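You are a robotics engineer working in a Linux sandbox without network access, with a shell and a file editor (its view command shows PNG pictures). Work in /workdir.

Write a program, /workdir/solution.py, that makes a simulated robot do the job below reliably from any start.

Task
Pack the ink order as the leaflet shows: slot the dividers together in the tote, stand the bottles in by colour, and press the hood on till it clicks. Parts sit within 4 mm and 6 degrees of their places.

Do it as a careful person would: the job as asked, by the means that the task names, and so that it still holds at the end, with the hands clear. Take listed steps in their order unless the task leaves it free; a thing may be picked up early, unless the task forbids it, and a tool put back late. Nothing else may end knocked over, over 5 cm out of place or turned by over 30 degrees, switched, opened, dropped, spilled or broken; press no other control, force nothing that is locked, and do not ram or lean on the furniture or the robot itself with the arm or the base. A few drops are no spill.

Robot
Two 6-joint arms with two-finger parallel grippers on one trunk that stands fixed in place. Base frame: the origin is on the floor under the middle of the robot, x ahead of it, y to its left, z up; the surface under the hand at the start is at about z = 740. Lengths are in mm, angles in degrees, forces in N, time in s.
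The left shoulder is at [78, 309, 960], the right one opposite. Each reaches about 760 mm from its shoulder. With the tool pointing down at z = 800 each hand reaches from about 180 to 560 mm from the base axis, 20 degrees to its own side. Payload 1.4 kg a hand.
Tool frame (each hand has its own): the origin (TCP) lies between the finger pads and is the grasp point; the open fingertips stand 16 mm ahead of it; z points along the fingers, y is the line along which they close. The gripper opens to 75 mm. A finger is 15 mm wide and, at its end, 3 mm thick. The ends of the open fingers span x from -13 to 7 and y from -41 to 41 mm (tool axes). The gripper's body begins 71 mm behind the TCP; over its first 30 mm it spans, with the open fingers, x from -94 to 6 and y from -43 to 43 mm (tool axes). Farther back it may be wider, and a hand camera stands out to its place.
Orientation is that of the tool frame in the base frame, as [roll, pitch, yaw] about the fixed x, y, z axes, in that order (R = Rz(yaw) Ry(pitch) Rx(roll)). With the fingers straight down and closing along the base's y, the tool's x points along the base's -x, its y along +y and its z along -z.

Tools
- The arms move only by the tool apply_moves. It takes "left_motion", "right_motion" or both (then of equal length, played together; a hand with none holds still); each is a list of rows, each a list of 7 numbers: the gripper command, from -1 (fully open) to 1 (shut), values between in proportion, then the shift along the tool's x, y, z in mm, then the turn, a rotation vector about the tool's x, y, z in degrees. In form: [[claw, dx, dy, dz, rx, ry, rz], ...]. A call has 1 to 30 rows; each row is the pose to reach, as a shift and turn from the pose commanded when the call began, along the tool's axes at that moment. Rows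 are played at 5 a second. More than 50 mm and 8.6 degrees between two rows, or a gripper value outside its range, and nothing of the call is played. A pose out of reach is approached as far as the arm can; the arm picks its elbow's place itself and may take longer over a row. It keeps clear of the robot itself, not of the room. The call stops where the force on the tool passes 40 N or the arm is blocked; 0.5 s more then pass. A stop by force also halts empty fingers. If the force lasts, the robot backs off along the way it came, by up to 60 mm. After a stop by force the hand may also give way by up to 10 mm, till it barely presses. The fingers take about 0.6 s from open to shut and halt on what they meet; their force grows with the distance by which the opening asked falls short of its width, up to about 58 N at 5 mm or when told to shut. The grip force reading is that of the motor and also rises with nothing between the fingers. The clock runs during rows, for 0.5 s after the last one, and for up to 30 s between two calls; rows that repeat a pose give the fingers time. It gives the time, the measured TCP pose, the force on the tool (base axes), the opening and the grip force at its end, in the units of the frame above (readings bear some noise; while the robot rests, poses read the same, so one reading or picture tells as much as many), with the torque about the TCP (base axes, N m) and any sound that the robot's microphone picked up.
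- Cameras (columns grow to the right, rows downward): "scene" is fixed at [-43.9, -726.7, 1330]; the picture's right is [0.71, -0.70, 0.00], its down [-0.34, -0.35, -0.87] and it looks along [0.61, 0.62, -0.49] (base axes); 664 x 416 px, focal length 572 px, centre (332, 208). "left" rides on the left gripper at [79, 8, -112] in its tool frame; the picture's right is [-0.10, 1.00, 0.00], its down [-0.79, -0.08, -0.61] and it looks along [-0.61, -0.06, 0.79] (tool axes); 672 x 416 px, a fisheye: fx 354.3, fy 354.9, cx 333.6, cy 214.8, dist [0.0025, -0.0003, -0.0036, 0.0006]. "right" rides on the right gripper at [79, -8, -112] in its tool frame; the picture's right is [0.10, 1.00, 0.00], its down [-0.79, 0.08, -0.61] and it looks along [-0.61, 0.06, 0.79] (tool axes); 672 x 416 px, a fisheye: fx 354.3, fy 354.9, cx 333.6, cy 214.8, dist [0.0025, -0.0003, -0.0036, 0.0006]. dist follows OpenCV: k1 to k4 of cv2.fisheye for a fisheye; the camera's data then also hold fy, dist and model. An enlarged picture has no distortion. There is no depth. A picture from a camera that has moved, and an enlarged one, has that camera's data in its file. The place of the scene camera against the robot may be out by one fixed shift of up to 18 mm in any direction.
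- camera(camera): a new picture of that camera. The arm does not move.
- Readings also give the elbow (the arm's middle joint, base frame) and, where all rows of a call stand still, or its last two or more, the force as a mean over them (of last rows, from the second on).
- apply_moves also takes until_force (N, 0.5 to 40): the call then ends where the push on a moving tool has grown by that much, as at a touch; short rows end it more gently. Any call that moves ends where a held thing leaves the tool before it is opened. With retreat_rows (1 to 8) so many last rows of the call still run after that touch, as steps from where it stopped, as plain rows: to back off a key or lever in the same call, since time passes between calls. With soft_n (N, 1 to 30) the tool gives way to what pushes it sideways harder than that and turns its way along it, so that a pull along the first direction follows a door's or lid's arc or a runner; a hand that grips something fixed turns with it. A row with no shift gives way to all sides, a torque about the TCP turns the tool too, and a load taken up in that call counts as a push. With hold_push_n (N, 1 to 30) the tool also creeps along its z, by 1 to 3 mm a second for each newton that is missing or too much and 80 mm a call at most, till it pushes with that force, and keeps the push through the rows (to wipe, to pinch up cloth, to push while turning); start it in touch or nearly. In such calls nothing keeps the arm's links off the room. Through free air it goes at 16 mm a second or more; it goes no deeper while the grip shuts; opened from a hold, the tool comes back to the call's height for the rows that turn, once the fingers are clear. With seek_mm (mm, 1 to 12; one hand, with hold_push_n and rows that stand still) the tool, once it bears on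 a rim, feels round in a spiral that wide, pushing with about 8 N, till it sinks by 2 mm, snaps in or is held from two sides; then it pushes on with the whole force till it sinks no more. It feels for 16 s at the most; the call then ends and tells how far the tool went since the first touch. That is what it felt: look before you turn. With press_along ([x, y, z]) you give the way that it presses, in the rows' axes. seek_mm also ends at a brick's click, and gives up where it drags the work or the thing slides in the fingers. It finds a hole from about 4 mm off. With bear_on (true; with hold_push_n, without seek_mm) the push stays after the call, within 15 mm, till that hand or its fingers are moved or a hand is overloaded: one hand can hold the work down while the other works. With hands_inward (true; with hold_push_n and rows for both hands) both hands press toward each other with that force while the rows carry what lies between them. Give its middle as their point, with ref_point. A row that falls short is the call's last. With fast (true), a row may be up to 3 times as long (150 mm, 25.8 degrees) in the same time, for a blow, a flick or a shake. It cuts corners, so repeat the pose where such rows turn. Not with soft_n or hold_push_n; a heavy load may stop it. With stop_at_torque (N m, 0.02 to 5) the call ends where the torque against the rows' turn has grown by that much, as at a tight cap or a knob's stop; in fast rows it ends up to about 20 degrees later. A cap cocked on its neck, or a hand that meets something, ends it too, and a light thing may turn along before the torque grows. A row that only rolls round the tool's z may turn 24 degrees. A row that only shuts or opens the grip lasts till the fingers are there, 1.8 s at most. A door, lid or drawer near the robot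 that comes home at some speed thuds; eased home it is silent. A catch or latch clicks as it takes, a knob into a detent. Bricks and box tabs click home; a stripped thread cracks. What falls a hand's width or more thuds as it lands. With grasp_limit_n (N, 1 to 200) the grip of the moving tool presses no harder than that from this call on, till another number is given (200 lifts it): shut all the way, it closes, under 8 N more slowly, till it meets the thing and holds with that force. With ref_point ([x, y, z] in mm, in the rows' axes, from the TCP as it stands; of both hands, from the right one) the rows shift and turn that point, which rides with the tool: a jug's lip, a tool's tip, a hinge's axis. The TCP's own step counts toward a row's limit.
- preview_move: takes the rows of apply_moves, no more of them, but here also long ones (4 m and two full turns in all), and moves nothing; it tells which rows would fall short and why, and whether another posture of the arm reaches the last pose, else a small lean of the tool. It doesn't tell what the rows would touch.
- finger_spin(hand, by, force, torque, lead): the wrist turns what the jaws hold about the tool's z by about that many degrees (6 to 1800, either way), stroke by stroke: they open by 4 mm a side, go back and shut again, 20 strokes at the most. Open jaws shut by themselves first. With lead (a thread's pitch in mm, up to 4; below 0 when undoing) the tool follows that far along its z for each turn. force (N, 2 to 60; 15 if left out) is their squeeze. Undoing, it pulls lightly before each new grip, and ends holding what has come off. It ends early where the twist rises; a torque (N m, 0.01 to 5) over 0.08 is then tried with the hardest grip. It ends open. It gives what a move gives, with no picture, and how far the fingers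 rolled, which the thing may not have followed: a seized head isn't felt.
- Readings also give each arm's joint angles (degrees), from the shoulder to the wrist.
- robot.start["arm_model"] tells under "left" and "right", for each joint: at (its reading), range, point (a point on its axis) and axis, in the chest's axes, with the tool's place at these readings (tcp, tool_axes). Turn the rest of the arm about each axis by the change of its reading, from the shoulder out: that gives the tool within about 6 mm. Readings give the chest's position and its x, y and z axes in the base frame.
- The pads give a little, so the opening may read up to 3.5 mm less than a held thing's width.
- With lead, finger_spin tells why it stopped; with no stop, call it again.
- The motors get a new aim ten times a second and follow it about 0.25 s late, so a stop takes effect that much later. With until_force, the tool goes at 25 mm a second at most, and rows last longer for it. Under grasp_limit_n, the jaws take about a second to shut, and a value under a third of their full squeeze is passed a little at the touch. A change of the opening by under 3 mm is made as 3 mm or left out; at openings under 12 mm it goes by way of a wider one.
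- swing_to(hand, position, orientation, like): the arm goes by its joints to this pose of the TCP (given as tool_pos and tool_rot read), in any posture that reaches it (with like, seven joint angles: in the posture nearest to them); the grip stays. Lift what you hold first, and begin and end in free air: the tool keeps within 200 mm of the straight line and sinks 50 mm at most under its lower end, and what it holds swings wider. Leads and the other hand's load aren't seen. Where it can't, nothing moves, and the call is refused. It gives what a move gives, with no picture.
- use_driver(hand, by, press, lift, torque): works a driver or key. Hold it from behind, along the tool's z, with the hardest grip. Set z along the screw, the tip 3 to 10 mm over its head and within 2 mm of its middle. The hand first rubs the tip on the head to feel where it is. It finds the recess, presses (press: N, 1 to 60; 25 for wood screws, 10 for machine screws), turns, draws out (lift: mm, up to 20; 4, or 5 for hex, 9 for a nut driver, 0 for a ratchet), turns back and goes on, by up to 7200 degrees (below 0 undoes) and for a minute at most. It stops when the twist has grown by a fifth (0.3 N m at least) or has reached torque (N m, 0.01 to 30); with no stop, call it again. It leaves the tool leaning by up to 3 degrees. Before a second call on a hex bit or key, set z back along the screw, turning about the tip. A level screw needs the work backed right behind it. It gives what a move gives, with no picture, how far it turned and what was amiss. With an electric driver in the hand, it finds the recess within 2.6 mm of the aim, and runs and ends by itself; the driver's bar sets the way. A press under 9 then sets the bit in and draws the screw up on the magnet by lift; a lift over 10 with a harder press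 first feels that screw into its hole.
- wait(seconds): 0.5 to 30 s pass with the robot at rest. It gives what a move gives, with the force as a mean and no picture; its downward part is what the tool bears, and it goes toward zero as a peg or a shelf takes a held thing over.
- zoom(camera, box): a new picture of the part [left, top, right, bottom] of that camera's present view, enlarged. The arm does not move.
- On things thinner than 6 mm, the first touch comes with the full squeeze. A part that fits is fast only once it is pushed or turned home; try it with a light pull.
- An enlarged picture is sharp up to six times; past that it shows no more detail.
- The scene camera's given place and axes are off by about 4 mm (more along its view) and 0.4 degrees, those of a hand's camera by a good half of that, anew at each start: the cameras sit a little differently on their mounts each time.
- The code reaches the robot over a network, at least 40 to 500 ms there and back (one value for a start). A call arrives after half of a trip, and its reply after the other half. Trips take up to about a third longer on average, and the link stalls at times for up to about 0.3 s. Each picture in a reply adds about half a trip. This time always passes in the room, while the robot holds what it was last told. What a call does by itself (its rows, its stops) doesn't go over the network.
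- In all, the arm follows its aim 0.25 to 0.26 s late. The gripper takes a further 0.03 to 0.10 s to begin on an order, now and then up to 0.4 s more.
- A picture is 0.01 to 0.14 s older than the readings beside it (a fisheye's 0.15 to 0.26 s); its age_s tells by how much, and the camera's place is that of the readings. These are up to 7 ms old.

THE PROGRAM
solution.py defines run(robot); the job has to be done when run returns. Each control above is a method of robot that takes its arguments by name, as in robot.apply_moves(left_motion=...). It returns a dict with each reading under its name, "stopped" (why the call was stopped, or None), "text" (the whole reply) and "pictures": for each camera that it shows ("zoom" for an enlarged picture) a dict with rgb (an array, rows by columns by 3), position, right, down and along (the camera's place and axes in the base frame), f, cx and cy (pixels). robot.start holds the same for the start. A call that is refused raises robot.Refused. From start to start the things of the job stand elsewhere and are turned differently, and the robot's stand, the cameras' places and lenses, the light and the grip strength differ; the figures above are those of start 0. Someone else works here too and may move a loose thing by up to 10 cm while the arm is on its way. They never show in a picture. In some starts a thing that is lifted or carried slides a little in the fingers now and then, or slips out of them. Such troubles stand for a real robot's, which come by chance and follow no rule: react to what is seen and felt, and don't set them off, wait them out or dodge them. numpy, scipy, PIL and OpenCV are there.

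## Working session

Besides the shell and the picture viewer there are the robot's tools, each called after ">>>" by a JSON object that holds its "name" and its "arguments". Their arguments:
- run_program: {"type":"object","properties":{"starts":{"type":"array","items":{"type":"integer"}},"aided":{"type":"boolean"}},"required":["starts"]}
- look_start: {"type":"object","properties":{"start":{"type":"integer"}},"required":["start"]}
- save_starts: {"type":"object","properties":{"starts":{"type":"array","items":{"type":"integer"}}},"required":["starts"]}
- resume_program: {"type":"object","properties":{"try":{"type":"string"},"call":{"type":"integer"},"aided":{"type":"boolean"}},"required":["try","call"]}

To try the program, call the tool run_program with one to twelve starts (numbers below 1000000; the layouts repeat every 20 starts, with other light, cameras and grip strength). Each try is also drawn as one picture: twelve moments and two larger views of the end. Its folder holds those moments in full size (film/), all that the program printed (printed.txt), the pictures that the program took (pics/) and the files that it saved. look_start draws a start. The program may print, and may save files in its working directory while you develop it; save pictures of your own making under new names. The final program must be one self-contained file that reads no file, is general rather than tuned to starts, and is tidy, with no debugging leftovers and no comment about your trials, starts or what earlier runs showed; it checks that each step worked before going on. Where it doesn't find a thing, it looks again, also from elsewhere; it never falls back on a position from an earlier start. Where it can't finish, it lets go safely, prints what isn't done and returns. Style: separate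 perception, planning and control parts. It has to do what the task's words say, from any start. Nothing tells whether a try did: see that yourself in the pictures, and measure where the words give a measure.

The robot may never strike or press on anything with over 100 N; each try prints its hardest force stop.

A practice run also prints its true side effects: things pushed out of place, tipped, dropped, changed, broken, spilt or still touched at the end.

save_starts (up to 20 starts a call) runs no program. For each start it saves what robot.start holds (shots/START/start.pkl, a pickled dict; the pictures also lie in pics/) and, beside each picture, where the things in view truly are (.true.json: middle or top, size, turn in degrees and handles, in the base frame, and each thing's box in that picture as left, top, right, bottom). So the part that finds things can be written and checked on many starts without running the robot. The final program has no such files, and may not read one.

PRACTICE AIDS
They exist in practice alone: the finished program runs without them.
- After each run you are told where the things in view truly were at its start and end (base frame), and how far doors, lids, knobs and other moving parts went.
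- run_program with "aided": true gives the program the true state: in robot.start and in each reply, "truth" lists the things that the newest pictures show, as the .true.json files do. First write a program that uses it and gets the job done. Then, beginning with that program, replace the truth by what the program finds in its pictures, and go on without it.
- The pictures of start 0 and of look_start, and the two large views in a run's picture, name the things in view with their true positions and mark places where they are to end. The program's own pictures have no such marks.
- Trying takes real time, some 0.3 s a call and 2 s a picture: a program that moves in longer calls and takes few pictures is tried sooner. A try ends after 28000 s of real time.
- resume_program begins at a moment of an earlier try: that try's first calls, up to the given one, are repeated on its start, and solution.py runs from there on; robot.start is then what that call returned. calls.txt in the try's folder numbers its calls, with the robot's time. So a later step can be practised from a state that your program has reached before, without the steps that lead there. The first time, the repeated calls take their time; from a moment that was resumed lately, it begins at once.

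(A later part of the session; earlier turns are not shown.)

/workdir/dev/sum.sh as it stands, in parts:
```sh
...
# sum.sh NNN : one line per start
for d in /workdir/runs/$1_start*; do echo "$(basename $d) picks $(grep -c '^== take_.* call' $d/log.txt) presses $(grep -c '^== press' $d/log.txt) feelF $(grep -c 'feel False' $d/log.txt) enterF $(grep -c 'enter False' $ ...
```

View /workdir/runs/024_start26/film.png

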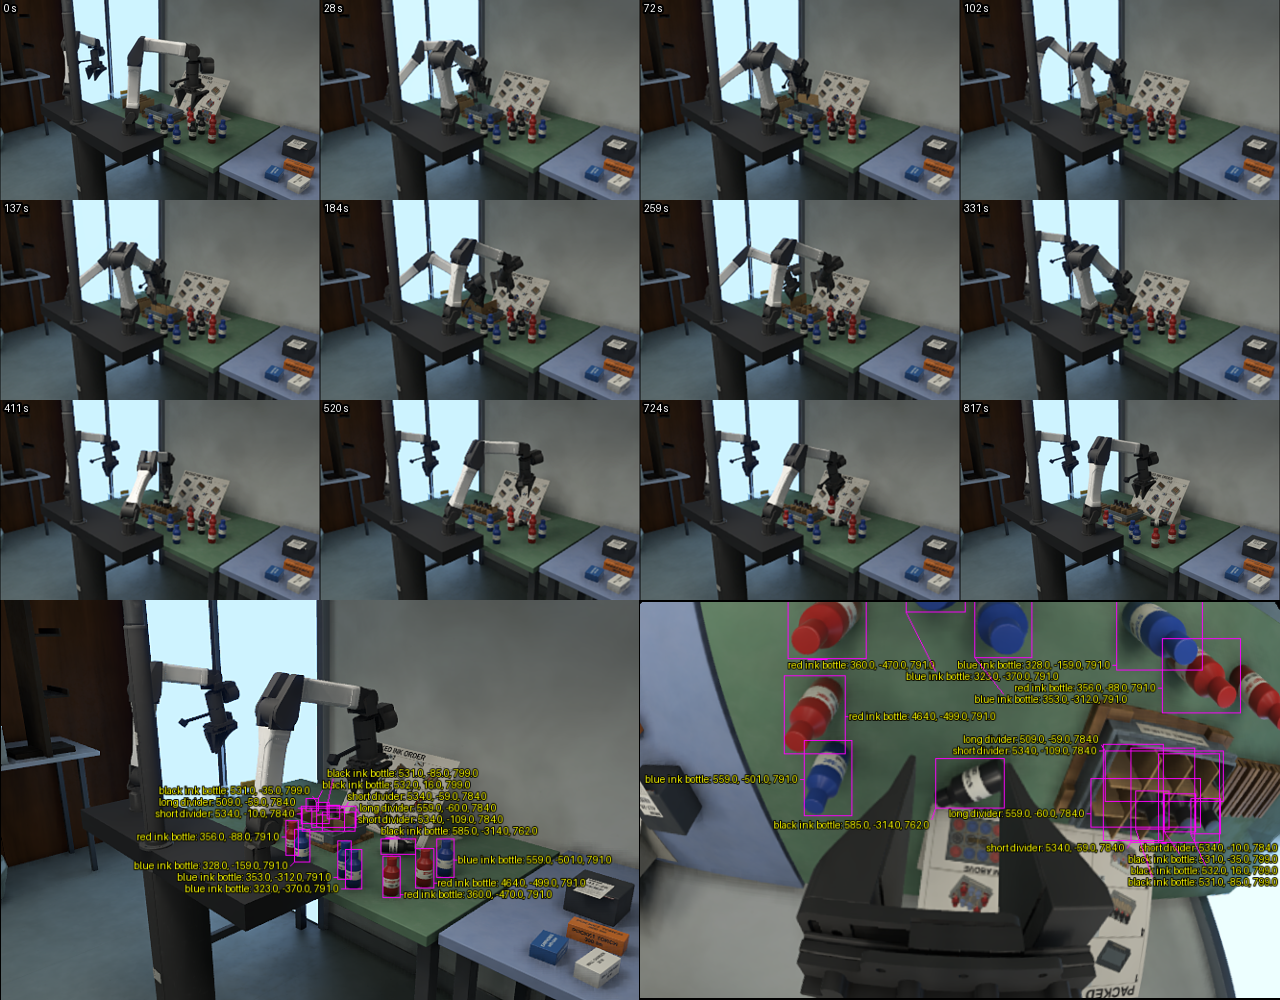

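```bash
cd /workdir; cat dev/ov.py dev/dl.py tmp/lw.py; sed -n '706,760p' runs/024_start26/log.txt | grep "look\|fit" | cut -c1-150
```

```text
import sys,cv2,glob,numpy as np
# ov.py run cols scale idx... : montage of overlay pictures (prefix r for raw)
d='/workdir/runs/'+sys.argv[1];cols=int(sys.argv[2]);s=float(sys.argv[3]);ims=[]
zs=sorted(glob.glob(d+'/pics/*_zoom.png'),key=lambda f:int(f.split('/')[-1].split('_')[0]))
for a in sys.argv[4:]:
    im=None if a[0]=='r' else cv2.imread(f'{d}/o{int(a):03d}.jpg')
    if im is None:
        i=int(a.lstrip('r'));im=cv2.imread(zs[i-1]).astype(np.float32);im=np.clip(255*(im/np.percentile(im,98))**.8,0,255).astype(np.uint8);cv2.putText(im,str(i),(3,18),0,.6,(0,255,255),1)
    ims.append(cv2.resize(im,(int(672*s),int(672*s)),interpolation=cv2.INTER_AREA))
while len(ims)%cols: ims.append(ims[0]*0)
cv2.imwrite('/workdir/tmp/a.png',np.vstack([np.hstack(ims[i:i+cols]) for i in range(0,len(ims),cols)]))
import glob,json,pickle,sys,time
for _f in sorted(glob.glob('/workdir/src/[0-9]*.py')):
    exec(compile(open(_f).read(),_f,'exec'),globals())
np.set_printoptions(precision=2,suppress=True,linewidth=170)
def load(run,i):
    f=glob.glob(f'/workdir/runs/{run}*/pics/{i:03d}_*.png')[0]
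    p=json.load(open(f[:-4]+'.json'));p['rgb']=cv2.imread(f)[:,:,::-1]
    return View(p)
def draw(view,placed,idx=(0,),s=1,gain=None):
    im=view.rgb[:,:,::-1]
    im=np.clip(255*(im/np.percentile(im,98))**0.8,0,255).astype(np.uint8)
    im=cv2.resize(im,None,fx=s,fy=s,interpolation=cv2.INTER_CUBIC)
    for i in idx:
        e=EdgeSet(view,placed,i,1.5,3.0); sup=e.support(placed[i][1])
        for p,q in zip(e.pixels,sup):
            cv2.circle(im,tuple(int(round(x)) for x in ((p+.5)*s-.5)*8),int(8*(1 if s==1 else 1.3)),(0,255,0) if q>.25 else (0,0,255),-1,cv2.LINE_AA,3)
    return im
def tile(ims,cols,out='/workdir/tmp/a.png',scale=1):
    H=max(i.shape[0] for i in ims);W=max(i.shape[1] for i in ims)
    ims=[np.pad(i,((0,H-i.shape[0]),(0,W-i.shape[1]),(0,0))) for i in ims]
    while len(ims)%cols: ims.append(ims[0]*0)
    im=np.vstack([np.hstack(ims[i:i+cols]) for i in range(0,len(ims),cols)])
    if scale!=1: im=cv2.resize(im,None,fx=scale,fy=scale,interpolation=cv2.INTER_AREA)
    cv2.imwrite(out,im)
def mount(side):
    s=1 if side=='left' else -1
    return pose([79,8*s,-112],nearest_rotation([[-.1*s,1,0],[-.79,-.08*s,-.61],[-.61,-.06*s,.79]]))
def label(im,t):
    cv2.putText(im,t,(3,18),0,.55,(0,255,255),1,cv2.LINE_AA);return im
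def calibrate(make,P,fixed,groups,iters=6,verbose=True):
    """groups: list of [views, frame, others]; refines P and frames"""
    keys=[k for k in P if k not in fixed]
    for it in range(iters):
        B=make(**P);Bs=[make(**{**P,k:P[k]+.001}) for k in keys]
        n=len(keys)+6*len(groups);H=np.eye(n)*1e-2;g=np.zeros(n)
        for gi,(vs,T,oth) in enumerate(groups):
            eye=inverse(T)[:3,3];O=B.outline(eye,2.0001)[0]
            if isinstance(B,RoundBody):
                from scipy.spatial import cKDTree
                dO=[]
                for b in Bs:
                    o=b.outline(eye,2.0001)[0];d=o[cKDTree(o).query(O)[1]]-O;d[np.linalg.norm(d,axis=1)>.01]=0;dO.append(d*1000)
            else:
                corners=lambda b:np.vstack([s.corners for s in b.solids]);C=corners(B);E=[];o=0
                for s in B.solids:
                    for e in s.edges: E.append([o+np.argmin(np.abs(s.corners-p).sum(1)) for p in e])
                    o+=len(s.corners)
                E=np.array(E);A=C[E[:,0]];D=C[E[:,1]]-A;dC=[(corners(b)-C)*1000 for b in Bs]
            for v in vs:
                e=EdgeSet(v,[(B,T),*oth],0,3.5 if it<iters/2 else 1.2,2.0001)
                if len(e.points)<10: continue
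                gaps,w=e.pull(T,1.5 if it<iters/3 else .6 if it<iters*2/3 else .25);now=e.moved(T);p0=e.points.copy()
                if isinstance(B,RoundBody):
                    j=cKDTree(O).query(p0)[1];dP=[d[j] for d in dO]
                else:
                    lam=np.clip(((p0[:,None]-A)*D).sum(2)/(D*D).sum(1),0,1);d=np.linalg.norm(A+lam[...,None]*D-p0[:,None],axis=2);j=d.argmin(1);l=lam[np.arange(len(j)),j][:,None]
                    dP=[(1-l)*d[E[j,0]]+l*d[E[j,1]] for d in dC]
                J=np.zeros((n,len(gaps)))
                for ki in range(len(keys)):
                    e.points=p0+.01*dP[ki];J[ki]=(e.moved(T)-now)/.01
                e.points=p0
                J[len(keys)+6*gi:len(keys)+6*gi+6]=np.array([e.moved(nudge(T,.01*x))-now for x in np.eye(6)])/.01
                H+=(J*w)@J.T;g+=J@(w*gaps)
        x=np.linalg.solve(H+np.diag([.5]*len(keys)+[0]*6*len(groups)),g)
        for k,d in zip(keys,x): P[k]+=d
        for i,G in enumerate(groups): G[1]=nudge(G[1],x[len(keys)+6*i:len(keys)+6*i+6])
        if verbose and it>=iters-2: print({k:round(float(v),2) for k,v in P.items()})
    return P
def multi(view,body,T,spread,oth=(),n=12,reach=10,seed=0):
    rng=np.random.default_rng(seed)
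    fs=[fit_body(view,body,T,spread,oth,reach,start=nudge(T,rng.normal(size=6)*np.array(spread)*(.7 if i else 0))) for i in range(n)]
    return max(fs,key=lambda f:f.support*min(1,f.points/max(g.points for g in fs)*1.3))
def survey(s):
    """views and replies of the survey: list of (side, view, reply, commanded)"""
    d=glob.glob(f'/workdir/runs/00[78]_start{s}')[0]
    fs=sorted(glob.glob(d+'/pics/*_zoom.png'));log=pickle.load(open(d+'/log.pkl','rb'));out=[];last={}
    for side,G,r in log:
        if side+'_tool_pos' in r: last[side]=r
        else:
            f=fs.pop(0);p=json.load(open(f[:-4]+'.json'));p['rgb']=cv2.imread(f)[:,:,::-1]
            out.append((side,View(p),last[side],G))
    return out
def start_of(s): return pickle.load(open(f'/workdir/shots/{s}/start.pkl','rb'))
def bgr(v): return np.ascontiguousarray(v.rgb[:,:,::-1]).astype(np.uint8)
def rp(r,side): return pose(r[side+'_tool_pos'],Rotation.from_euler('xyz',r[side+'_tool_rot'],degrees=True).as_matrix())
def plot(series,w=900,h=170,marks=True):
    """series: list of panels; a panel is (title,[(x,y),...])"""
    ims=[];cols=[(0,0,220),(0,150,0),(220,0,0),(0,150,200),(180,0,180),(90,90,90)]
    for title,cs in series:
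        im=np.full((h,w,3),255,np.uint8);X=np.concatenate([np.asarray(c[0],float) for c in cs]);Y=np.concatenate([np.asarray(c[1],float) for c in cs])
        f=lambda x,y:np.c_[45+(np.asarray(x)-X.min())/(np.ptp(X)+1e-9)*(w-55),h-14-(np.asarray(y)-Y.min())/(np.ptp(Y)+1e-9)*(h-28)].astype(np.int32)
        for y in np.linspace(Y.min(),Y.max(),5):
            p=f([X.min(),X.max()],[y,y]);cv2.line(im,tuple(p[0]),tuple(p[1]),(225,225,225));cv2.putText(im,'%.2f'%y,(0,p[0,1]+4),0,.38,(0,0,0))
        for c,col in zip(cs,cols*9):
            p=f(*c[:2])
            if len(c)<3: cv2.polylines(im,[p],False,col,1,cv2.LINE_AA)
            if marks:
                for q in p: cv2.circle(im,tuple(q),2,col,-1)
        cv2.putText(im,f'{title}  x {X.min():.1f}..{X.max():.1f}',(50,11),0,.42,(0,0,0));ims.append(im)
    return np.vstack(ims)
import sys;sys.path.insert(0,'/workdir/dev');sys.path.insert(0,'/workdir/tmp')
from dl import *
LAY={**pickle.load(open('/workdir/tmp/lay0.pkl','rb')),**pickle.load(open('/workdir/tmp/lay1.pkl','rb'))}
COL=dict(black=BLACK,blue=BLUE,red=RED)
class R: pass
def world(s,bottles=True,packed=False):
    r=R();r.start=start_of(s);job=Job(r);sc=job.scene;C=sc.calibration;l=LAY[s];t=np.array(l['tote'])
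    C.state[24:26]=[585.5 if s==19 else 534.5,round((t[1]+10)/50)*50-10 if s!=14 else 36]
    sc.rack.place=l['rack'];sc.hood.place=l['hood'];sc.add(sc.rack,sc.hood,*sc.dividers)
    if packed:
        for d,(seat,n) in zip(sc.dividers[::-1],DIVIDER_SEATS): d.holder,d.place=sc.tote,seat
    for c,xy in l['bottles']+l.get('extra',[]) if bottles else []: sc.add(new_bottle(COL[c],pose([*xy,740])))
    for k,h in sc.hands.items(): h._set(pose([300,400 if k=='left' else -400,1050],tool_rotation(0,0)))
    return job,sc
def lean(p): return angle_between(p.grip[:3,2],-UP)*np.sign(p.grip[0,2])
    look right pic108 f301
      fit tote s0.59 n1207 d[-1.2 -0.9 -1.3 -0.5 0.1 -0.0] 0.2s
      fit bottle s0.51 n43 d[-2.1 0.6 -0.3 -0.0 -0.1 0.0] 0.0s
      fit bottle s0.63 n56 d[-1.5 0.8 -0.4 -0.1 -0.1 0.0] 0.0s
      fit bottle s0.60 n48 d[-0.5 1.4 -0.3 -0.1 -0.0 0.0] 0.0s
    look right pic109 f301
      fit tote s0.65 n1156 d[-2.1 -6.3 -3.0 -0.7 -0.1 -0.2] 0.2s
      fit bottle s0.00 n21 d[0.0 -0.9 -0.2 0.4 -0.0 -0.0] 0.0s
      fit bottle s0.36 n70 d[0.2 -13.1 -0.2 -8.7 0.0 0.0] 0.0s
      fit bottle s0.32 n65 d[0.1 7.2 -2.9 8.0 -0.0 -0.0] 0.0s
      fit bottle s0.25 n37 d[-0.6 -0.3 6.7 -3.6 0.0 -0.0] 0.0s
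      fit bottle s0.01 n24 d[-0.0 0.2 0.6 -1.3 0.0 0.0] 0.0s
      fit bottle s0.14 n63 d[0.7 3.4 -5.7 6.6 -0.0 0.0] 0.0s
      fit bottle s0.35 n59 d[0.1 -11.1 -2.3 -6.0 -0.1 0.0] 0.0s
      fit bottle s0.01 n68 d[0.0 0.1 -0.1 -2.7 -0.0 -0.0] 0.0s
      fit bottle s0.09 n52 d[1.5 6.7 -9.0 2.2 -0.1 -0.0] 0.0s
      fit bottle s0.70 n114 d[2.8 1.0 -2.5 0.3 -0.3 0.0] 0.0s
      fit bottle s0.74 n117 d[3.9 1.0 -2.5 0.1 -0.4 0.1] 0.0s
      fit bottle s0.65 n122 d[2.6 4.4 -4.0 0.3 -0.2 0.1] 0.0s
      fit bottle s0.27 n39 d[-0.9 -8.7 9.7 -6.5 0.1 0.0] 0.0s
      fit bottle s0.25 n41 d[0.2 -5.8 -2.2 -0.4 -0.0 0.0] 0.0s
      fit bottle s0.74 n150 d[6.5 -4.9 -4.5 0.1 -0.2 0.0] 0.0s
      fit bottle s0.36 n50 d[-1.3 -7.1 11.3 -9.2 0.1 -0.0] 0.0s
      fit bottle s0.73 n143 d[6.3 -4.5 -4.6 0.1 -0.4 0.1] 0.0s
      fit bottle s0.36 n68 d[0.9 -2.9 -4.2 -2.4 0.0 0.1] 0.0s
      fit bottle s0.21 n64 d[0.1 3.3 1.0 -2.1 -0.0 -0.0] 0.0s
      fit bottle s0.76 n166 d[7.7 4.0 -4.0 0.1 -0.2 0.2] 0.0s
      fit bottle s0.75 n147 d[6.3 -0.4 -4.8 0.1 -0.1 0.1] 0.0s
      fit bottle s0.37 n71 d[-0.7 -2.6 -0.7 -1.9 0.1 0.0] 0.0s
      fit bottle s0.49 n60 d[0.6 -2.8 -2.9 -7.0 -0.1 0.0] 0.0s
      fit bottle s0.01 n92 d[0.1 2.3 -2.8 -0.1 -0.0 -0.0] 0.0s
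      fit bottle s0.02 n89 d[-0.1 -1.1 2.0 -1.4 0.0 0.0] 0.0s
      fit bottle s0.66 n53 d[1.3 -1.1 -3.7 -0.2 -0.4 0.0] 0.0s
    look right pic110 f301
      fit bottle s0.66 n162 d[9.0 -6.3 -2.0 -0.2 -0.9 -0.1] 0.0s
      fit bottle s0.57 n159 d[9.5 3.1 -1.7 0.2 -1.1 0.1] 0.0s
      fit bottle s0.51 n106 d[6.4 -0.6 -2.1 0.1 -1.0 0.0] 0.0s
      fit bottle s0.13 n118 d[-1.7 -1.2 2.7 -0.2 0.1 -0.0] 0.0s
      fit bottle s0.38 n41 d[-1.8 1.5 -2.5 -0.1 0.4 0.1] 0.0s
      fit bottle s0.12 n94 d[2.5 2.6 -3.6 -0.2 0.7 0.1] 0.0s
      fit bottle s0.09 n109 d[5.9 3.8 -2.7 0.1 0.3 0.1] 0.0s
    look right pic111 f301
      fit bottle s0.25 n93 d[1.5 -2.3 2.5 -1.0 -0.1 0.0] 0.3s
```

```bash
cd /workdir; python dev/ov.py 024_start26 3 0.65 r109 109 r110 r113 r114 r117; grep -n "^!!\|  bottles\|plan " runs/024_start32/log.txt | sed -n '/slipped/,$p' | cut -c1-230 | head -24; grep -n -A14 "slipped" runs/024_start32/log.txt | grep look
```

```text
967:!! Setback with the blue bottles: the blue bottle slipped out of the fingers. call 330 t 569
999:  bottles red[464 -498] red[585 -442] red[646 -225] red[515 -313] blu[672 -389] 11
1016:  bottles red[514 -312] red[584 -440] red[645 -224] red[463 -498] blu[672 -389] 11
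1036:  bottles red[463 -497] red[584 -439] red[515 -310] blu[672 -387] red[645 -222] 11
1059:  bottles red[645 -222] red[515 -314] red[466 -500] red[585 -442] blu[673 -391] 11
1077:  bottles red[645 -222] red[515 -314] blu[673 -391] blu~[286 -8] red[466 -499] red[587 -442] 12
1078: plan blue bottle right g0 lean43 cost43 from[673 -390] to[479 -87 748] tilt0
1084:  bottles red[645 -222] red[515 -314] blu~[286 -8] red[466 -499] red[587 -442] blu[678 -394] 12
1159: plan plan_raising blue bottle left g-7 lean75 cost32 from[263 -53] to[360 -196 740] tilt0
1166:  bottles red[645 -222] red[515 -314] red[466 -499] red[587 -442] 11
1167:!! Setback with the blue bottles: things have moved round the blue bottle. call 375 t 664
1190:  bottles red[645 -222] red[464 -498] red[515 -313] red[585 -442] 11
1203:  bottles red[584 -441] red[464 -498] red[514 -312] red[645 -224] 11
1212:  bottles red[645 -224] red[464 -496] red[585 -439] red[515 -311] 11
1226:  bottles red[645 -224] red[515 -314] red~[702 -236] red[466 -501] red[585 -443] 12
1239:  bottles red[645 -224] red~[702 -236] red[585 -443] blu~[287 -7] red[467 -499] red[517 -312] 13
1254:  bottles red~[702 -236] blu~[287 -7] red[519 -314] red[468 -502] red[650 -225] red[590 -444] 13
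1267:  bottles red~[702 -236] red[468 -502] red[590 -444] blu~[286 -8] red[517 -314] red[646 -225] 13
1268: plan plan_raising blue bottle left g-7 lean75 cost34 from[262 -53] to[360 -196 740] tilt0
1275:  bottles red~[702 -236] red[468 -502] red[590 -444] red[517 -314] red[646 -225] 12
1276:!! Setback with the blue bottles: things have moved round the blue bottle. call 396 t 732
1302:  bottles red~[702 -236] red[646 -225] red[464 -498] red[585 -442] red[515 -313] blu~[665 30] 13
1317:  bottles red~[702 -236] red[583 -441] red[514 -312] red[463 -498] red[645 -224] 12
1326:  bottles red~[702 -236] red[645 -224] red[463 -496] red[584 -439] red[514 -311] 12
971-    look right pic140 f301
981-    look right pic141 f301
```

View /workdir/tmp/a.png

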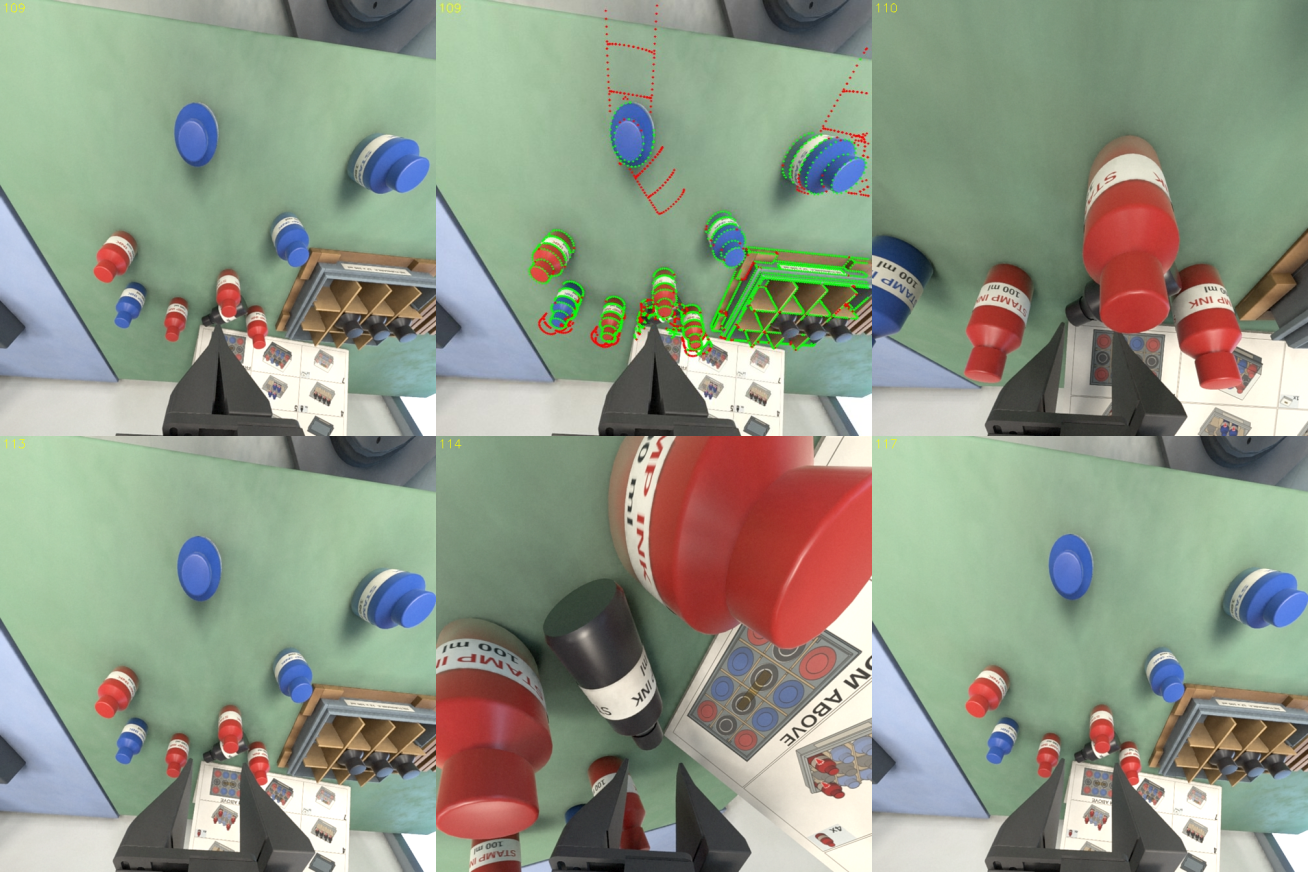

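```bash
cd /workdir; for s in 24 25 27; do echo "--- $s"; grep -n "^!!\|  bottles\|plan \|  packed" runs/024_start$s/log.txt | awk '/^[0-9]+:!!/{c++} {a[NR]=$0} END{}1' | grep -B4 -A3 -m4 "not where it was\|not found\|no way" | cut -c1-300 | head -32; done
```

```text
--- 24
1055: plan blue bottle right g0 lean40 cost43 from[402 -482] to[593 -72 748] tilt0
1064:  bottles blu[362 -153] red[606 -221] red[548 -302] blu[406 -489] red[497 -472] 10
1109: plan blue bottle right g0 lean28 cost40 from[362 -152] to[492 -24 748] tilt0
1116:  bottles red[497 -472] blu[367 -151] red[616 -221] red[547 -304] 10
1170:!! Setback with the blue bottles: a blue bottle was not found. call 367 t 679
1183:  packed bla[-1.5 -1.5 -1.1] bla[-1.3 -0.8 -0.7] bla[-1.9 -2.1 -0.6] bla[-1.8 -2.7 -0.4] blu[-0.4 -2.0 -0.9] blu[-1.4 -0.9 -0.9] blu[-1.9 -1.5 -1.0]
1195:  bottles red[491 -463] red[539 -304] red[606 -223] 10
1208:  bottles red[539 -304] red[606 -222] red[629 -418] red[491 -463] blu[732 -435] 12
--
1215:  bottles red[539 -304] red[606 -222] red[629 -418] red[491 -463] blu[736 -445] 12
1278:  packed bla[-3.8 -1.0 -1.6] bla[-3.5 0.3 -0.9] bla[-3.3 -1.4 -0.8] bla[-3.2 -2.2 -0.5] blu[-1.7 -0.8 -1.2] blu[-2.3 0.3 -1.3] blu[-4.5 -0.9 -1.4] blu[-3.0 -1.8 -0.9]
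1279: plan blue bottle right g0 lean25 cost70 from[487 -26] to[491 -25 748] tilt0
1283:  bottles red[539 -304] red[606 -222] red[629 -418] red[491 -463] 12
1294:!! Setback with the blue bottles: the blue bottle is not where it was. call 403 t 750
1308:  packed bla[-1.4 -1.8 -1.5] bla[-1.6 -0.1 -0.8] bla[-1.8 -1.6 -0.7] bla[-2.0 -1.7 -0.4] blu[-0.4 -1.5 -1.1] blu[-1.6 0.0 -1.2] blu[-9.9 5.3 4.1] blu[-0.6 -1.8 -0.7]
1325:  bottles red[606 -222] red[629 -418] red[490 -464] red[539 -305] 12
1326: plan blue bottle right g0 lean33 cost54 from[481 -19] to[491 -24 748] tilt0
1330:  bottles red[606 -222] red[629 -418] red[490 -464] red[539 -305] 12
1337:!! Setback with the blue bottles: the blue bottle is not where it was. call 413 t 771
1351:  packed bla[-1.2 -1.8 -1.7] bla[-1.2 -0.5 -0.9] bla[-1.4 -1.8 -0.8] bla[-1.3 -2.6 -0.4] blu[-0.1 -2.0 -1.1] blu[-1.4 -0.3 -1.3] blu[-2.8 5.2 4.1] blu[-0.5 -2.3 -0.7]
1367:  bottles red[606 -222] red[629 -418] red[490 -464] red[539 -305] 12
1368: plan blue bottle right g0 lean35 cost53 from[489 -19] to[492 -24 748] tilt0
1372:  bottles red[606 -222] red[629 -418] red[490 -464] red[539 -305] 12
1379:!! Setback with the blue bottles: the blue bottle is not where it was. call 423 t 792
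1393:  packed bla[-1.0 -1.5 -1.7] bla[-1.2 -0.3 -1.0] bla[-1.3 -1.7 -0.8] bla[-1.3 -2.6 -0.4] blu[0.0 -2.1 -1.1] blu[-1.3 -0.2 -1.4] blu[-2.2 5.1 3.8] blu[-0.5 -2.3 -0.7]
1407:  bottles red[629 -418] red[491 -464] red[539 -304] red[606 -223] 12
1408: plan blue bottle right g0 lean35 cost54 from[489 -19] to[492 -24 748] tilt0
--- 25
1400:  bottles red[618 -181] red[619 -379] red[468 -430] blu[356 -287] red[513 -275] 12
1511:  packed bla[-0.3 -1.1 -0.6] bla[-0.1 -1.1 -0.4] bla[-0.3 -0.6 -0.4] bla[-0.1 -1.8 -0.2] blu[-0.8 -0.9 -0.8] blu[-1.4 -0.8 -0.9] blu[-2.3 0.1 -0.6] blu[-2.1 -3.2 -1.0]
1512: plan blue bottle right g0 lean23 cost74 from[483 -40] to[485 -36 748] tilt0
1516:  bottles red[618 -181] red[619 -379] red[468 -430] red[513 -275] 12
1523:!! Setback with the blue bottles: the blue bottle is not where it was. call 498 t 734
1538:  packed bla[-0.1 -1.1 -0.7] bla[-0.2 -0.7 -0.4] bla[-0.2 -0.3 -0.4] bla[-0.3 -1.1 -0.3] blu[-1.0 -0.7 -0.9] blu[-1.8 -0.3 -1.1] blu[-2.2 0.5 -0.8] blu[-5.5 3.6 -1.0]
1563:  bottles red[619 -379] red[462 -420] red[506 -266] red[608 -184] red~[669 -378] 13
1579:  bottles red[607 -182] red[621 -364] red[506 -265] red[462 -418] bla~[662 -198] 13
--
1659:  bottles red~[664 -196] red[625 -372] red[463 -427] red[507 -273] red[606 -192] 13
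1675:  bottles red[463 -427] red[625 -368] red~[677 -193] red[508 -268] red[610 -185] 13
1676: plan blue bottle right g0 lean23 cost71 from[478 -34] to[484 -37 748] tilt0
1680:  bottles red[463 -427] red[625 -368] red~[677 -193] red[508 -268] red[610 -185] 13
1687:!! Setback with the blue bottles: the blue bottle is not where it was. call 520 t 789
1702:  packed bla[0.0 -1.1 -0.9] bla[-0.1 -0.5 -0.5] bla[-0.1 0.0 -0.5] bla[-0.1 -1.4 -0.4] blu[-0.8 -0.7 -0.8] blu[-1.5 -0.3 -1.3] blu[-2.1 0.9 -1.0] blu[-1.6 -1.7 -3.2]
1724:  bottles red[625 -368] red~[677 -193] red[461 -421] red[506 -267] bla~[744 -107] red[607 -185] 14
1739:  bottles bla~[744 -107] red[621 -365] red[505 -266] red[461 -419] red[607 -183] 13
--
1825:  bottles bla~[744 -107] bla~[674 -210] red~[661 -394] red[462 -428] red[624 -373] red[506 -274] red[606 -192] 15
1839:  bottles bla~[744 -107] red[462 -428] red[606 -192] red~[675 -394] red~[669 -191] red[507 -269] red[624 -369] 15
1840: plan blue bottle right g0 lean28 cost80 from[482 -40] to[483 -38 748] tilt0
1844:  bottles bla~[744 -107] red[462 -428] red[606 -192] red~[675 -394] red~[669 -191] red[507 -269] red[624 -369] 15
1851:!! Setback with the blue bottles: the blue bottle is not where it was. call 542 t 845
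1865:  packed bla[0.1 -1.0 -1.0] bla[-0.0 -0.6 -0.6] bla[-0.1 0.1 -0.6] bla[-0.1 -1.2 -0.5] blu[-0.8 -0.7 -0.8] blu[-1.8 -0.1 -1.5] blu[-1.7 0.7 -1.2] blu[-1.4 -2.3 -2.2]
1887:  bottles red~[675 -394] red~[669 -191] red[624 -369] red[460 -421] red[505 -268] bla~[745 -108] red[606 -185] 15
1911:  bottles red~[675 -394] red~[669 -191] bla~[745 -108] red[504 -266] red[606 -184] red[620 -366] red[460 -420] 15
--- 27
519: plan black bottle right g0 lean35 cost41 from[514 -344] to[531 8 748] tilt0
529:  bottles blu[408 -433] bla[670 -282] red[587 -380] bla[323 -327] blu[392 -119] red[403 -329] blu[507 -182] bla[510 -348] blu[620 -470] red[496 -274] 11
620: plan black bottle right g0 lean28 cost41 from[322 -327] to[530 -92 748] tilt0
631:  bottles red[587 -380] bla[322 -327] blu[507 -182] blu[620 -470] red[496 -274] blu[409 -437] red[399 -334] 9
711:!! Setback with the black bottles: a black bottle was not found. call 248 t 468
719:  packed bla[-1.2 -0.0 -0.2] bla[0.0 0.0 0.0] bla[1.1 0.1 0.1]
740:  bottles red[587 -380] blu[390 -124] blu[503 -187] blu[408 -434] red[500 -271] red[400 -333] blu[623 -466] 10
754:  bottles blu[390 -124] blu[408 -434] red[400 -333] bla~[715 -269] blu[503 -187] red[499 -270] red[586 -380] blu[622 -465] red[672 -192] 12
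755: plan plan_raising none
756: plan plan_clearing none
757:!! Setback with the black bottles: no way was found to put a black bottle in. call 254 t 481
765:  packed bla[-1.3 -0.3 -0.3] bla[0.0 0.0 0.0] bla[1.3 0.1 -0.0]
784:  bottles red[586 -380] red[672 -192] blu[391 -124] blu[408 -434] blu[504 -187] bla~[720 -273] red[500 -271] red[400 -333] blu[624 -466] 12
785: plan plan_raising black bottle right g5 lean45 cost135 from[765 -251] to[360 -28 740] tilt0
--
1584: plan red bottle right g0 lean35 cost48 from[500 -270] to[580 -92 748] tilt0
1591:  bottles red[399 -333] red[664 -191] red[498 -271] 12
1694: plan red bottle right g0 lean33 cost40 from[400 -333] to[482 59 748] tilt0
1705:  bottles red[403 -334] 11
1771:!! Setback with the red bottles: a red bottle was not found. call 538 t 1092
1785:  packed bla[-1.4 0.2 -0.6] bla[0.0 0.0 0.0] bla[2.0 -0.3 -0.3] bla[-1.6 -0.3 -0.3] blu[0.0 0.0 0.0] blu[-1.8 -1.0 -1.0] blu[-0.5 -0.8 -0.6] blu[0.1 0.4 -0.4] red[0.0 0.0 0.0] red[-1.6 -2.2 -1.2] red[0.0 0.0 0.0]
1792:  bottles red~[741 -169] 12
1793: plan plan_raising none
1794: plan plan_clearing none
1795:!! Setback with the red bottles: no way was found to put a red bottle in. call 542 t 1101
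1810:  packed bla[-1.2 0.2 -0.8] bla[0.0 0.0 0.0] bla[1.7 0.1 -0.4] bla[-1.6 -0.1 -0.3] blu[-0.5 -2.3 -1.3] blu[-2.0 -1.0 -1.0] blu[-0.5 -0.8 -0.6] blu[0.4 0.5 -0.6] red[0.0 0.0 0.0] red[-1.7 -2.3 -1.3] red[0.0 0.0 0.0]
1819:  bottles red~[739 -188] 12
1820: plan plan_raising none
```

```bash
cd /workdir; for s in 21 28 30; do echo "--- $s"; grep -n -B12 -m1 "no free way" runs/024_start$s/log.txt | sed 's/lag\[[^]]*\]//' | cut -c1-200; done; echo; grep -n -A30 -m1 "no free way" runs/024_start30/log.txt | sed 's/lag\[[^]]*\]//' | cut -c1-160; grep -n "  hood \[" runs/024_start29/log.txt | cut -c1-120
```

```text
--- 21
2188-      fit handle s0.62 n94 d[15.4 -0.6 7.0 0.5 -0.4 -0.2] 0.1s
2189-    play left c596 t1126 n6 dq[0.24 2.35 -3.08 -0.21 -0.01 0.01]  b85 z137.0 F[-2 0 1] w36.0 
2190-   step want[0.34 2.52 -3.33 -0.00 -0.00 0.30] got[0.24 2.35 -3.08 -0.21 -0.01 0.01]
2191-    look left pic248 f301
2192-      fit handle s0.67 n66 d[-0.6 0.9 0.1 0.5 0.3 -0.3] 0.0s
2193-  steer True left[-0.9 -0.7 0.8 0.1 0.8 -0.3]
2194-    play left c598 t1129 n7 dq[-0.09 6.44 1.12 -6.71 0.01 0.09]  b86 z87.2 F[1 1 -0] w36.0 
2195-  steer True left[1.9 -1.9 1.3 0.1 -0.1 -0.1]
2196-    play left c599 t1130 n2 dq[0.02 0.02 0.10 -0.32 -0.08 0.02]  b86 z87.4 F[1 -0 1] w15.7 
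2197-    play left c600 t1134 n13 dq[-0.16 -10.28 -8.04 21.62 -0.10 -0.08]  b78 z177.0 F[-0 -0 -3] w15.7 
2198-== take_hood done: hood in tote frame [65.7 476.8 89.2 -0.9 3.6 14.3] base [599.1 475.9 829.2]
2199-== set_hood hood call 600 t 1134
2200:!! Setback with the hood: the left hand has no free way. call 600 t 1134
--- 28
1426- plan plan_hood hood left g0 lean58 cost33 from[571 475] to[539 -9 789] tilt0
1427-== take_hood hood call 472 t 864
1428-    play left c473 t870 n21 dq[-6.10 2.18 35.31 -69.66 -25.70 -15.36]  b90 z144.2 F[1 -0 1] w36.1 
1429-    look left pic187 f301
1430-      fit handle s0.75 n94 d[1.2 2.4 0.8 0.1 -0.5 -0.8] 0.0s
1431-  steer True left[5.4 2.2 4.2 0.1 -0.3 0.1]
1432-    play left c475 t873 n7 dq[-0.29 7.41 2.84 -10.31 -0.25 -0.15]  b93 z87.0 F[0 0 0] w36.1 
1433-  steer True left[1.6 -0.7 1.2 0.1 -0.1 0.0]
1434-    play left c476 t874 n2 dq[-0.02 0.04 -0.03 0.01 -0.42 -0.08]  b93 z87.0 F[1 1 1] w15.6 
1435-    play left c477 t878 n13 dq[0.04 -10.87 -8.54 22.19 0.05 -0.02]  b85 z181.4 F[-1 -1 -2] w15.6 
1436-== take_hood done: hood in tote frame [33.1 482.2 94.0 -1.3 2.9 -9.1] base [562.7 473.4 834.0]
1437-== set_hood hood call 477 t 878
1438:!! Setback with the hood: the left hand has no free way. call 477 t 878
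--- 30
1602-   step want[-0.00 1.16 -0.00 -0.53 -0.42 -0.00] got[-0.09 0.90 0.13 -1.22 -0.64 0.05]
1603-    look left pic228 f301
1604-      fit handle s0.81 n53 d[-0.9 0.8 0.2 0.1 0.2 -0.2] 0.0s
1605-  steer True left[5.0 -0.3 0.4 -0.6 0.5 -0.2]
1606-    play left c554 t1016 n7 dq[-0.04 5.86 3.03 -8.61 0.43 0.23]  b78 z87.3 F[-0 0 0] w36.1 
1607-    play left c555 t1017 n2 dq[-0.08 -0.12 0.09 0.83 -0.00 -0.60]  b78 z85.4 F[-0 0 0] w36.1 
1608-   step want[-0.00 -0.00 -0.00 0.61 -0.00 -0.37] got[-0.08 -0.12 0.09 0.83 -0.00 -0.60]
1609-  steer True left[-0.3 -0.5 2.9 -0.2 -0.6 -0.2]
1610-    play left c556 t1018 n2 dq[-0.07 0.00 0.01 0.01 -0.14 -0.09]  b78 z85.3 F[-1 -0 -0] w15.6 
1611-    play left c557 t1022 n13 dq[-0.04 -10.10 -7.29 20.94 -0.01 -0.06]  b71 z173.7 F[-0 0 -3] w15.6 
1612-== take_hood done: hood in tote frame [89.3 463.3 86.9 -0.1 2.8 -0.9] base [626.2 444.0 826.9]
1613-== set_hood hood call 557 t 1022
1614:!! Setback with the hood: the left hand has no free way. call 557 t 1022

1614:!! Setback with the hood: the left hand has no free way. call 557 t 1022
1615-== let_go call 557 t 1022
1616-    play left c558 t1024 n7 dq[0.10 -2.29 -6.95 11.22 0.18 0.07]  b64 z213.6 F[-0 -1 -4] w15.6 
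1617-== set_down call 558 t 1024
1618-    play left c559 t1030 n24 dq[-12.76 -37.06 80.31 -48.87 15.13 11.01]  b144 z115.2 F[1 0 -3] w15.6 
1619-    look left pic229 f301
1620-      fit tote s0.00 n0 d[0.0 0.0 0.0 0.0 0.0 0.0] 0.1s
1621-    play left c561 t1034 n14 dq[0.31 11.74 2.05 -15.55 0.87 0.42]  b147 z87.3 F[-1 -1 2] w15.6 
1622-    play left c562 t1035 n2 dq[0.04 0.51 0.10 -0.92 0.02 0.01]  b147 z86.8 F[-0 -1 2] w29.6 
1623-    play left c563 t1038 n9 dq[0.09 -23.40 -7.68 28.54 0.16 0.07]  b139 z176.3 F[0 -1 -2] w29.6 
1624-    play left c564 t1043 n25 dq[10.68 42.66 -85.59 82.80 -1.60 -3.84]  b53 z241.1 F[-2 0 -1] w29.6 
1625-    look left pic230 f301
1626-      fit hood s0.34 n178 d[-7.0 0.9 -20.5 -1.7 0.5 -57.5] 0.4s
1627-      fit hood s0.23 n143 d[-3.0 -19.2 -17.0 -1.0 0.0 85.9] 0.3s
1628-      fit hood s0.51 n172 d[-3.2 4.0 -18.7 0.9 0.4 59.7] 0.2s
1629-      fit hood s0.50 n172 d[-1.0 5.0 -18.7 0.9 0.4 29.7] 0.4s
1630-      fit hood s0.71 n167 d[-2.9 -0.3 -1.3 0.3 -0.2 -0.6] 0.0s
1631-      fit hood s0.51 n173 d[3.6 3.8 -18.2 1.4 0.7 -30.0] 0.4s
1632- plan plan_hood hood left g0 lean58 cost31 from[368 481] to[530 -18 789] tilt0
1633-== take_hood hood call 565 t 1043
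1634-    play left c566 t1052 n26 dq[-10.60 -35.68 86.39 -88.27 1.84 3.61]  b140 z148.2 F[1 0 -0] w35.6 
1635-    look left pic231 f301
1636-      fit handle s0.35 n53 d[-3.9 2.6 2.4 0.4 -0.2 0.4] 0.3s
1637-!! Setback with the hood: the hood is not where it was. call 567 t 1052
1638-== let_go call 567 t 1052
1639-    play left c568 t1054 n3 dq[0.11 -3.54 -2.21 4.97 0.12 0.07]  b137 z168.2 F[-1 -0 -1] w35.6 
1640-    play left c569 t1059 n25 dq[10.71 39.70 -84.46 83.97 -1.59 -3.69]  b53 z239.9 F[-3 0 -1] w35.6 
1641-    look left pic232 f301
1642-      fit hood s0.46 n185 d[-9.8 1.7 -23.4 -2.8 -0.6 -59.4] 0.4s
1643-      fit hood s0.36 n150 d[-4.6 -19.1 -29.9 -3.6 1.7 89.2] 0.3s
1644-      fit hood s0.47 n183 d[-1.6 11.4 -26.7 2.0 -1.1 60.0] 0.4s
1874:  hood [-1.3 -9.7 94.8 6.6 6.6 -0.1] in hand [77.5 -1.3 30.1 1.5 -111.8 0.2]
```

```bash
cd /workdir; sed -n '720,754p;1786,1792p' runs/024_start27/log.txt | grep "look\|fit" | cut -c1-110; sed -n '1160,1166p' runs/024_start32/log.txt | cut -c1-150; grep -n -B6 "^!!.*blue bottle is not" runs/024_start25/log.txt | head -8 | cut -c1-150
```

```text
    look right pic111 f301
      fit tote s0.65 n927 d[-3.3 -0.1 -7.3 -1.3 -0.2 0.2] 0.2s
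      fit bottle s0.70 n167 d[2.8 4.0 -2.6 0.3 -0.4 0.1] 0.0s
      fit bottle s0.28 n20 d[0.3 -0.3 -3.1 0.7 -0.0 0.0] 0.0s
      fit bottle s0.33 n43 d[0.3 -3.3 -4.5 -3.9 0.1 0.0] 0.0s
      fit bottle s0.72 n160 d[3.7 1.1 -2.0 0.2 -0.3 0.0] 0.0s
      fit bottle s0.66 n127 d[4.0 -1.7 -2.7 0.1 -0.4 0.1] 0.0s
      fit bottle s0.72 n155 d[4.3 1.3 -2.6 0.2 -0.4 0.1] 0.0s
      fit bottle s0.36 n56 d[-0.5 -0.8 -2.6 -0.5 -0.1 0.0] 0.0s
      fit bottle s0.19 n45 d[-0.3 -3.3 3.2 -6.4 0.0 0.0] 0.0s
      fit bottle s0.71 n122 d[4.1 -0.7 -2.8 0.1 -0.5 0.0] 0.0s
      fit bottle s0.72 n162 d[7.3 -2.5 -3.9 -0.0 -0.1 0.1] 0.0s
      fit bottle s0.40 n39 d[0.3 -1.0 1.3 2.0 -0.0 -0.0] 0.0s
      fit bottle s0.57 n17 d[0.6 -0.8 -7.6 4.9 -0.0 0.0] 0.0s
      fit bottle s0.50 n18 d[0.4 -1.0 -2.7 -1.0 0.0 0.0] 0.0s
      fit bottle s0.34 n76 d[-0.4 2.4 3.2 2.2 -0.0 -0.0] 0.0s
      fit bottle s0.31 n124 d[-0.1 -3.3 -5.4 -1.2 0.0 0.0] 0.0s
      fit bottle s0.68 n12 d[-0.8 -1.0 -7.2 -1.8 -0.1 -0.0] 0.0s
    look right pic112 f301
      fit tote s0.66 n477 d[0.8 -1.9 -2.0 -1.1 -0.6 0.2] 0.1s
      fit bottle s0.22 n160 d[0.1 5.9 -3.2 2.2 -0.0 -0.0] 0.0s
      fit bottle s0.34 n152 d[0.4 2.5 -4.1 4.0 0.1 -0.0] 0.0s
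      fit bottle s0.49 n144 d[1.5 -1.7 -1.8 0.6 -0.1 -0.1] 0.0s
      fit bottle s0.29 n151 d[-0.1 2.2 -0.6 2.3 -0.2 -0.0] 0.0s
      fit bottle s0.18 n124 d[0.1 -9.1 0.5 -5.4 0.1 0.0] 0.0s
      fit bottle s0.67 n160 d[3.4 1.8 -3.1 0.4 -0.3 0.0] 0.0s
      fit bottle s0.64 n130 d[3.7 1.8 -3.5 0.3 -0.4 0.0] 0.0s
      fit bottle s0.71 n119 d[6.5 0.2 -4.3 0.3 -0.4 0.0] 0.0s
      fit bottle s0.72 n129 d[6.1 -1.2 -5.8 0.3 -0.3 0.0] 0.0s
      fit bottle s0.69 n150 d[8.4 4.5 -4.0 0.4 -0.1 0.1] 0.0s
    look right pic222 f301
      fit tote s0.64 n791 d[-2.5 -0.9 -4.2 -0.8 -0.3 0.3] 0.2s
      fit bottle s0.43 n29 d[0.6 0.4 -9.9 3.1 -0.0 0.0] 0.0s
      fit bottle s0.33 n145 d[-0.3 -3.4 1.0 3.2 -0.1 -0.0] 0.0s
    play right c373 t658 n20 dq[-33.35 -12.54 -15.72 59.17 1.32 -4.64] lag[-0.21 -0.63 -0.69 0.42 0.27 -0.25] b75 z252.2 F[-0 -1 -2] w39.6 
== take_bottle blue bottle call 373 t 658
    play left c374 t664 n29 dq[40.73 20.48 22.08 -33.17 -13.69 103.39] lag[0.44 0.54 0.41 -0.06 -0.80 0.54] b103 z70.3 F[0 1 0] w38.1 
    look left pic157 f301
      fit bottle s0.09 n103 d[3.0 0.1 3.0 -0.2 0.5 0.1] 0.0s
      fit bottle s0.30 n81 d[-1.8 -1.3 -1.0 -0.8 -0.2 -0.4] 0.0s
  bottles red[645 -222] red[515 -314] red[466 -499] red[587 -442] 11
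1517-    look right pic210 f301
1518-      fit bottle s0.37 n62 d[3.5 7.2 0.0 0.1 -0.2 0.3] 0.4s
1519-  steer True left[-0.6 5.3 7.8 0.2 -0.0 -0.1]
1520-    play right c497 t734 n7 dq[0.78 2.67 5.81 -8.66 0.21 0.64] lag[0.31 0.69 0.73 -0.75 0.50 0.31] b63 z101.5 F[0 0 1] w43.6 
1521-    look right pic211 f301
1522-      fit bottle s0.29 n68 d[2.1 0.5 -0.5 -0.1 -0.4 0.1] 0.3s
1523:!! Setback with the blue bottles: the blue bottle is not where it was. call 498 t 734
--
```

```bash
cd /workdir; python dev/ov.py 024_start27 3 0.65 111 112 222; cp tmp/a.png tmp/b.png; python dev/ov.py 024_start32 3 0.65 157 r157 r145; cp tmp/a.png tmp/c.png; python -c "
import cv2,numpy as np
cv2.imwrite('/workdir/tmp/a.png',np.vstack([cv2.imread('/workdir/tmp/b.png'),cv2.imread('/workdir/tmp/c.png')]))"
```

```text
(no output)
```

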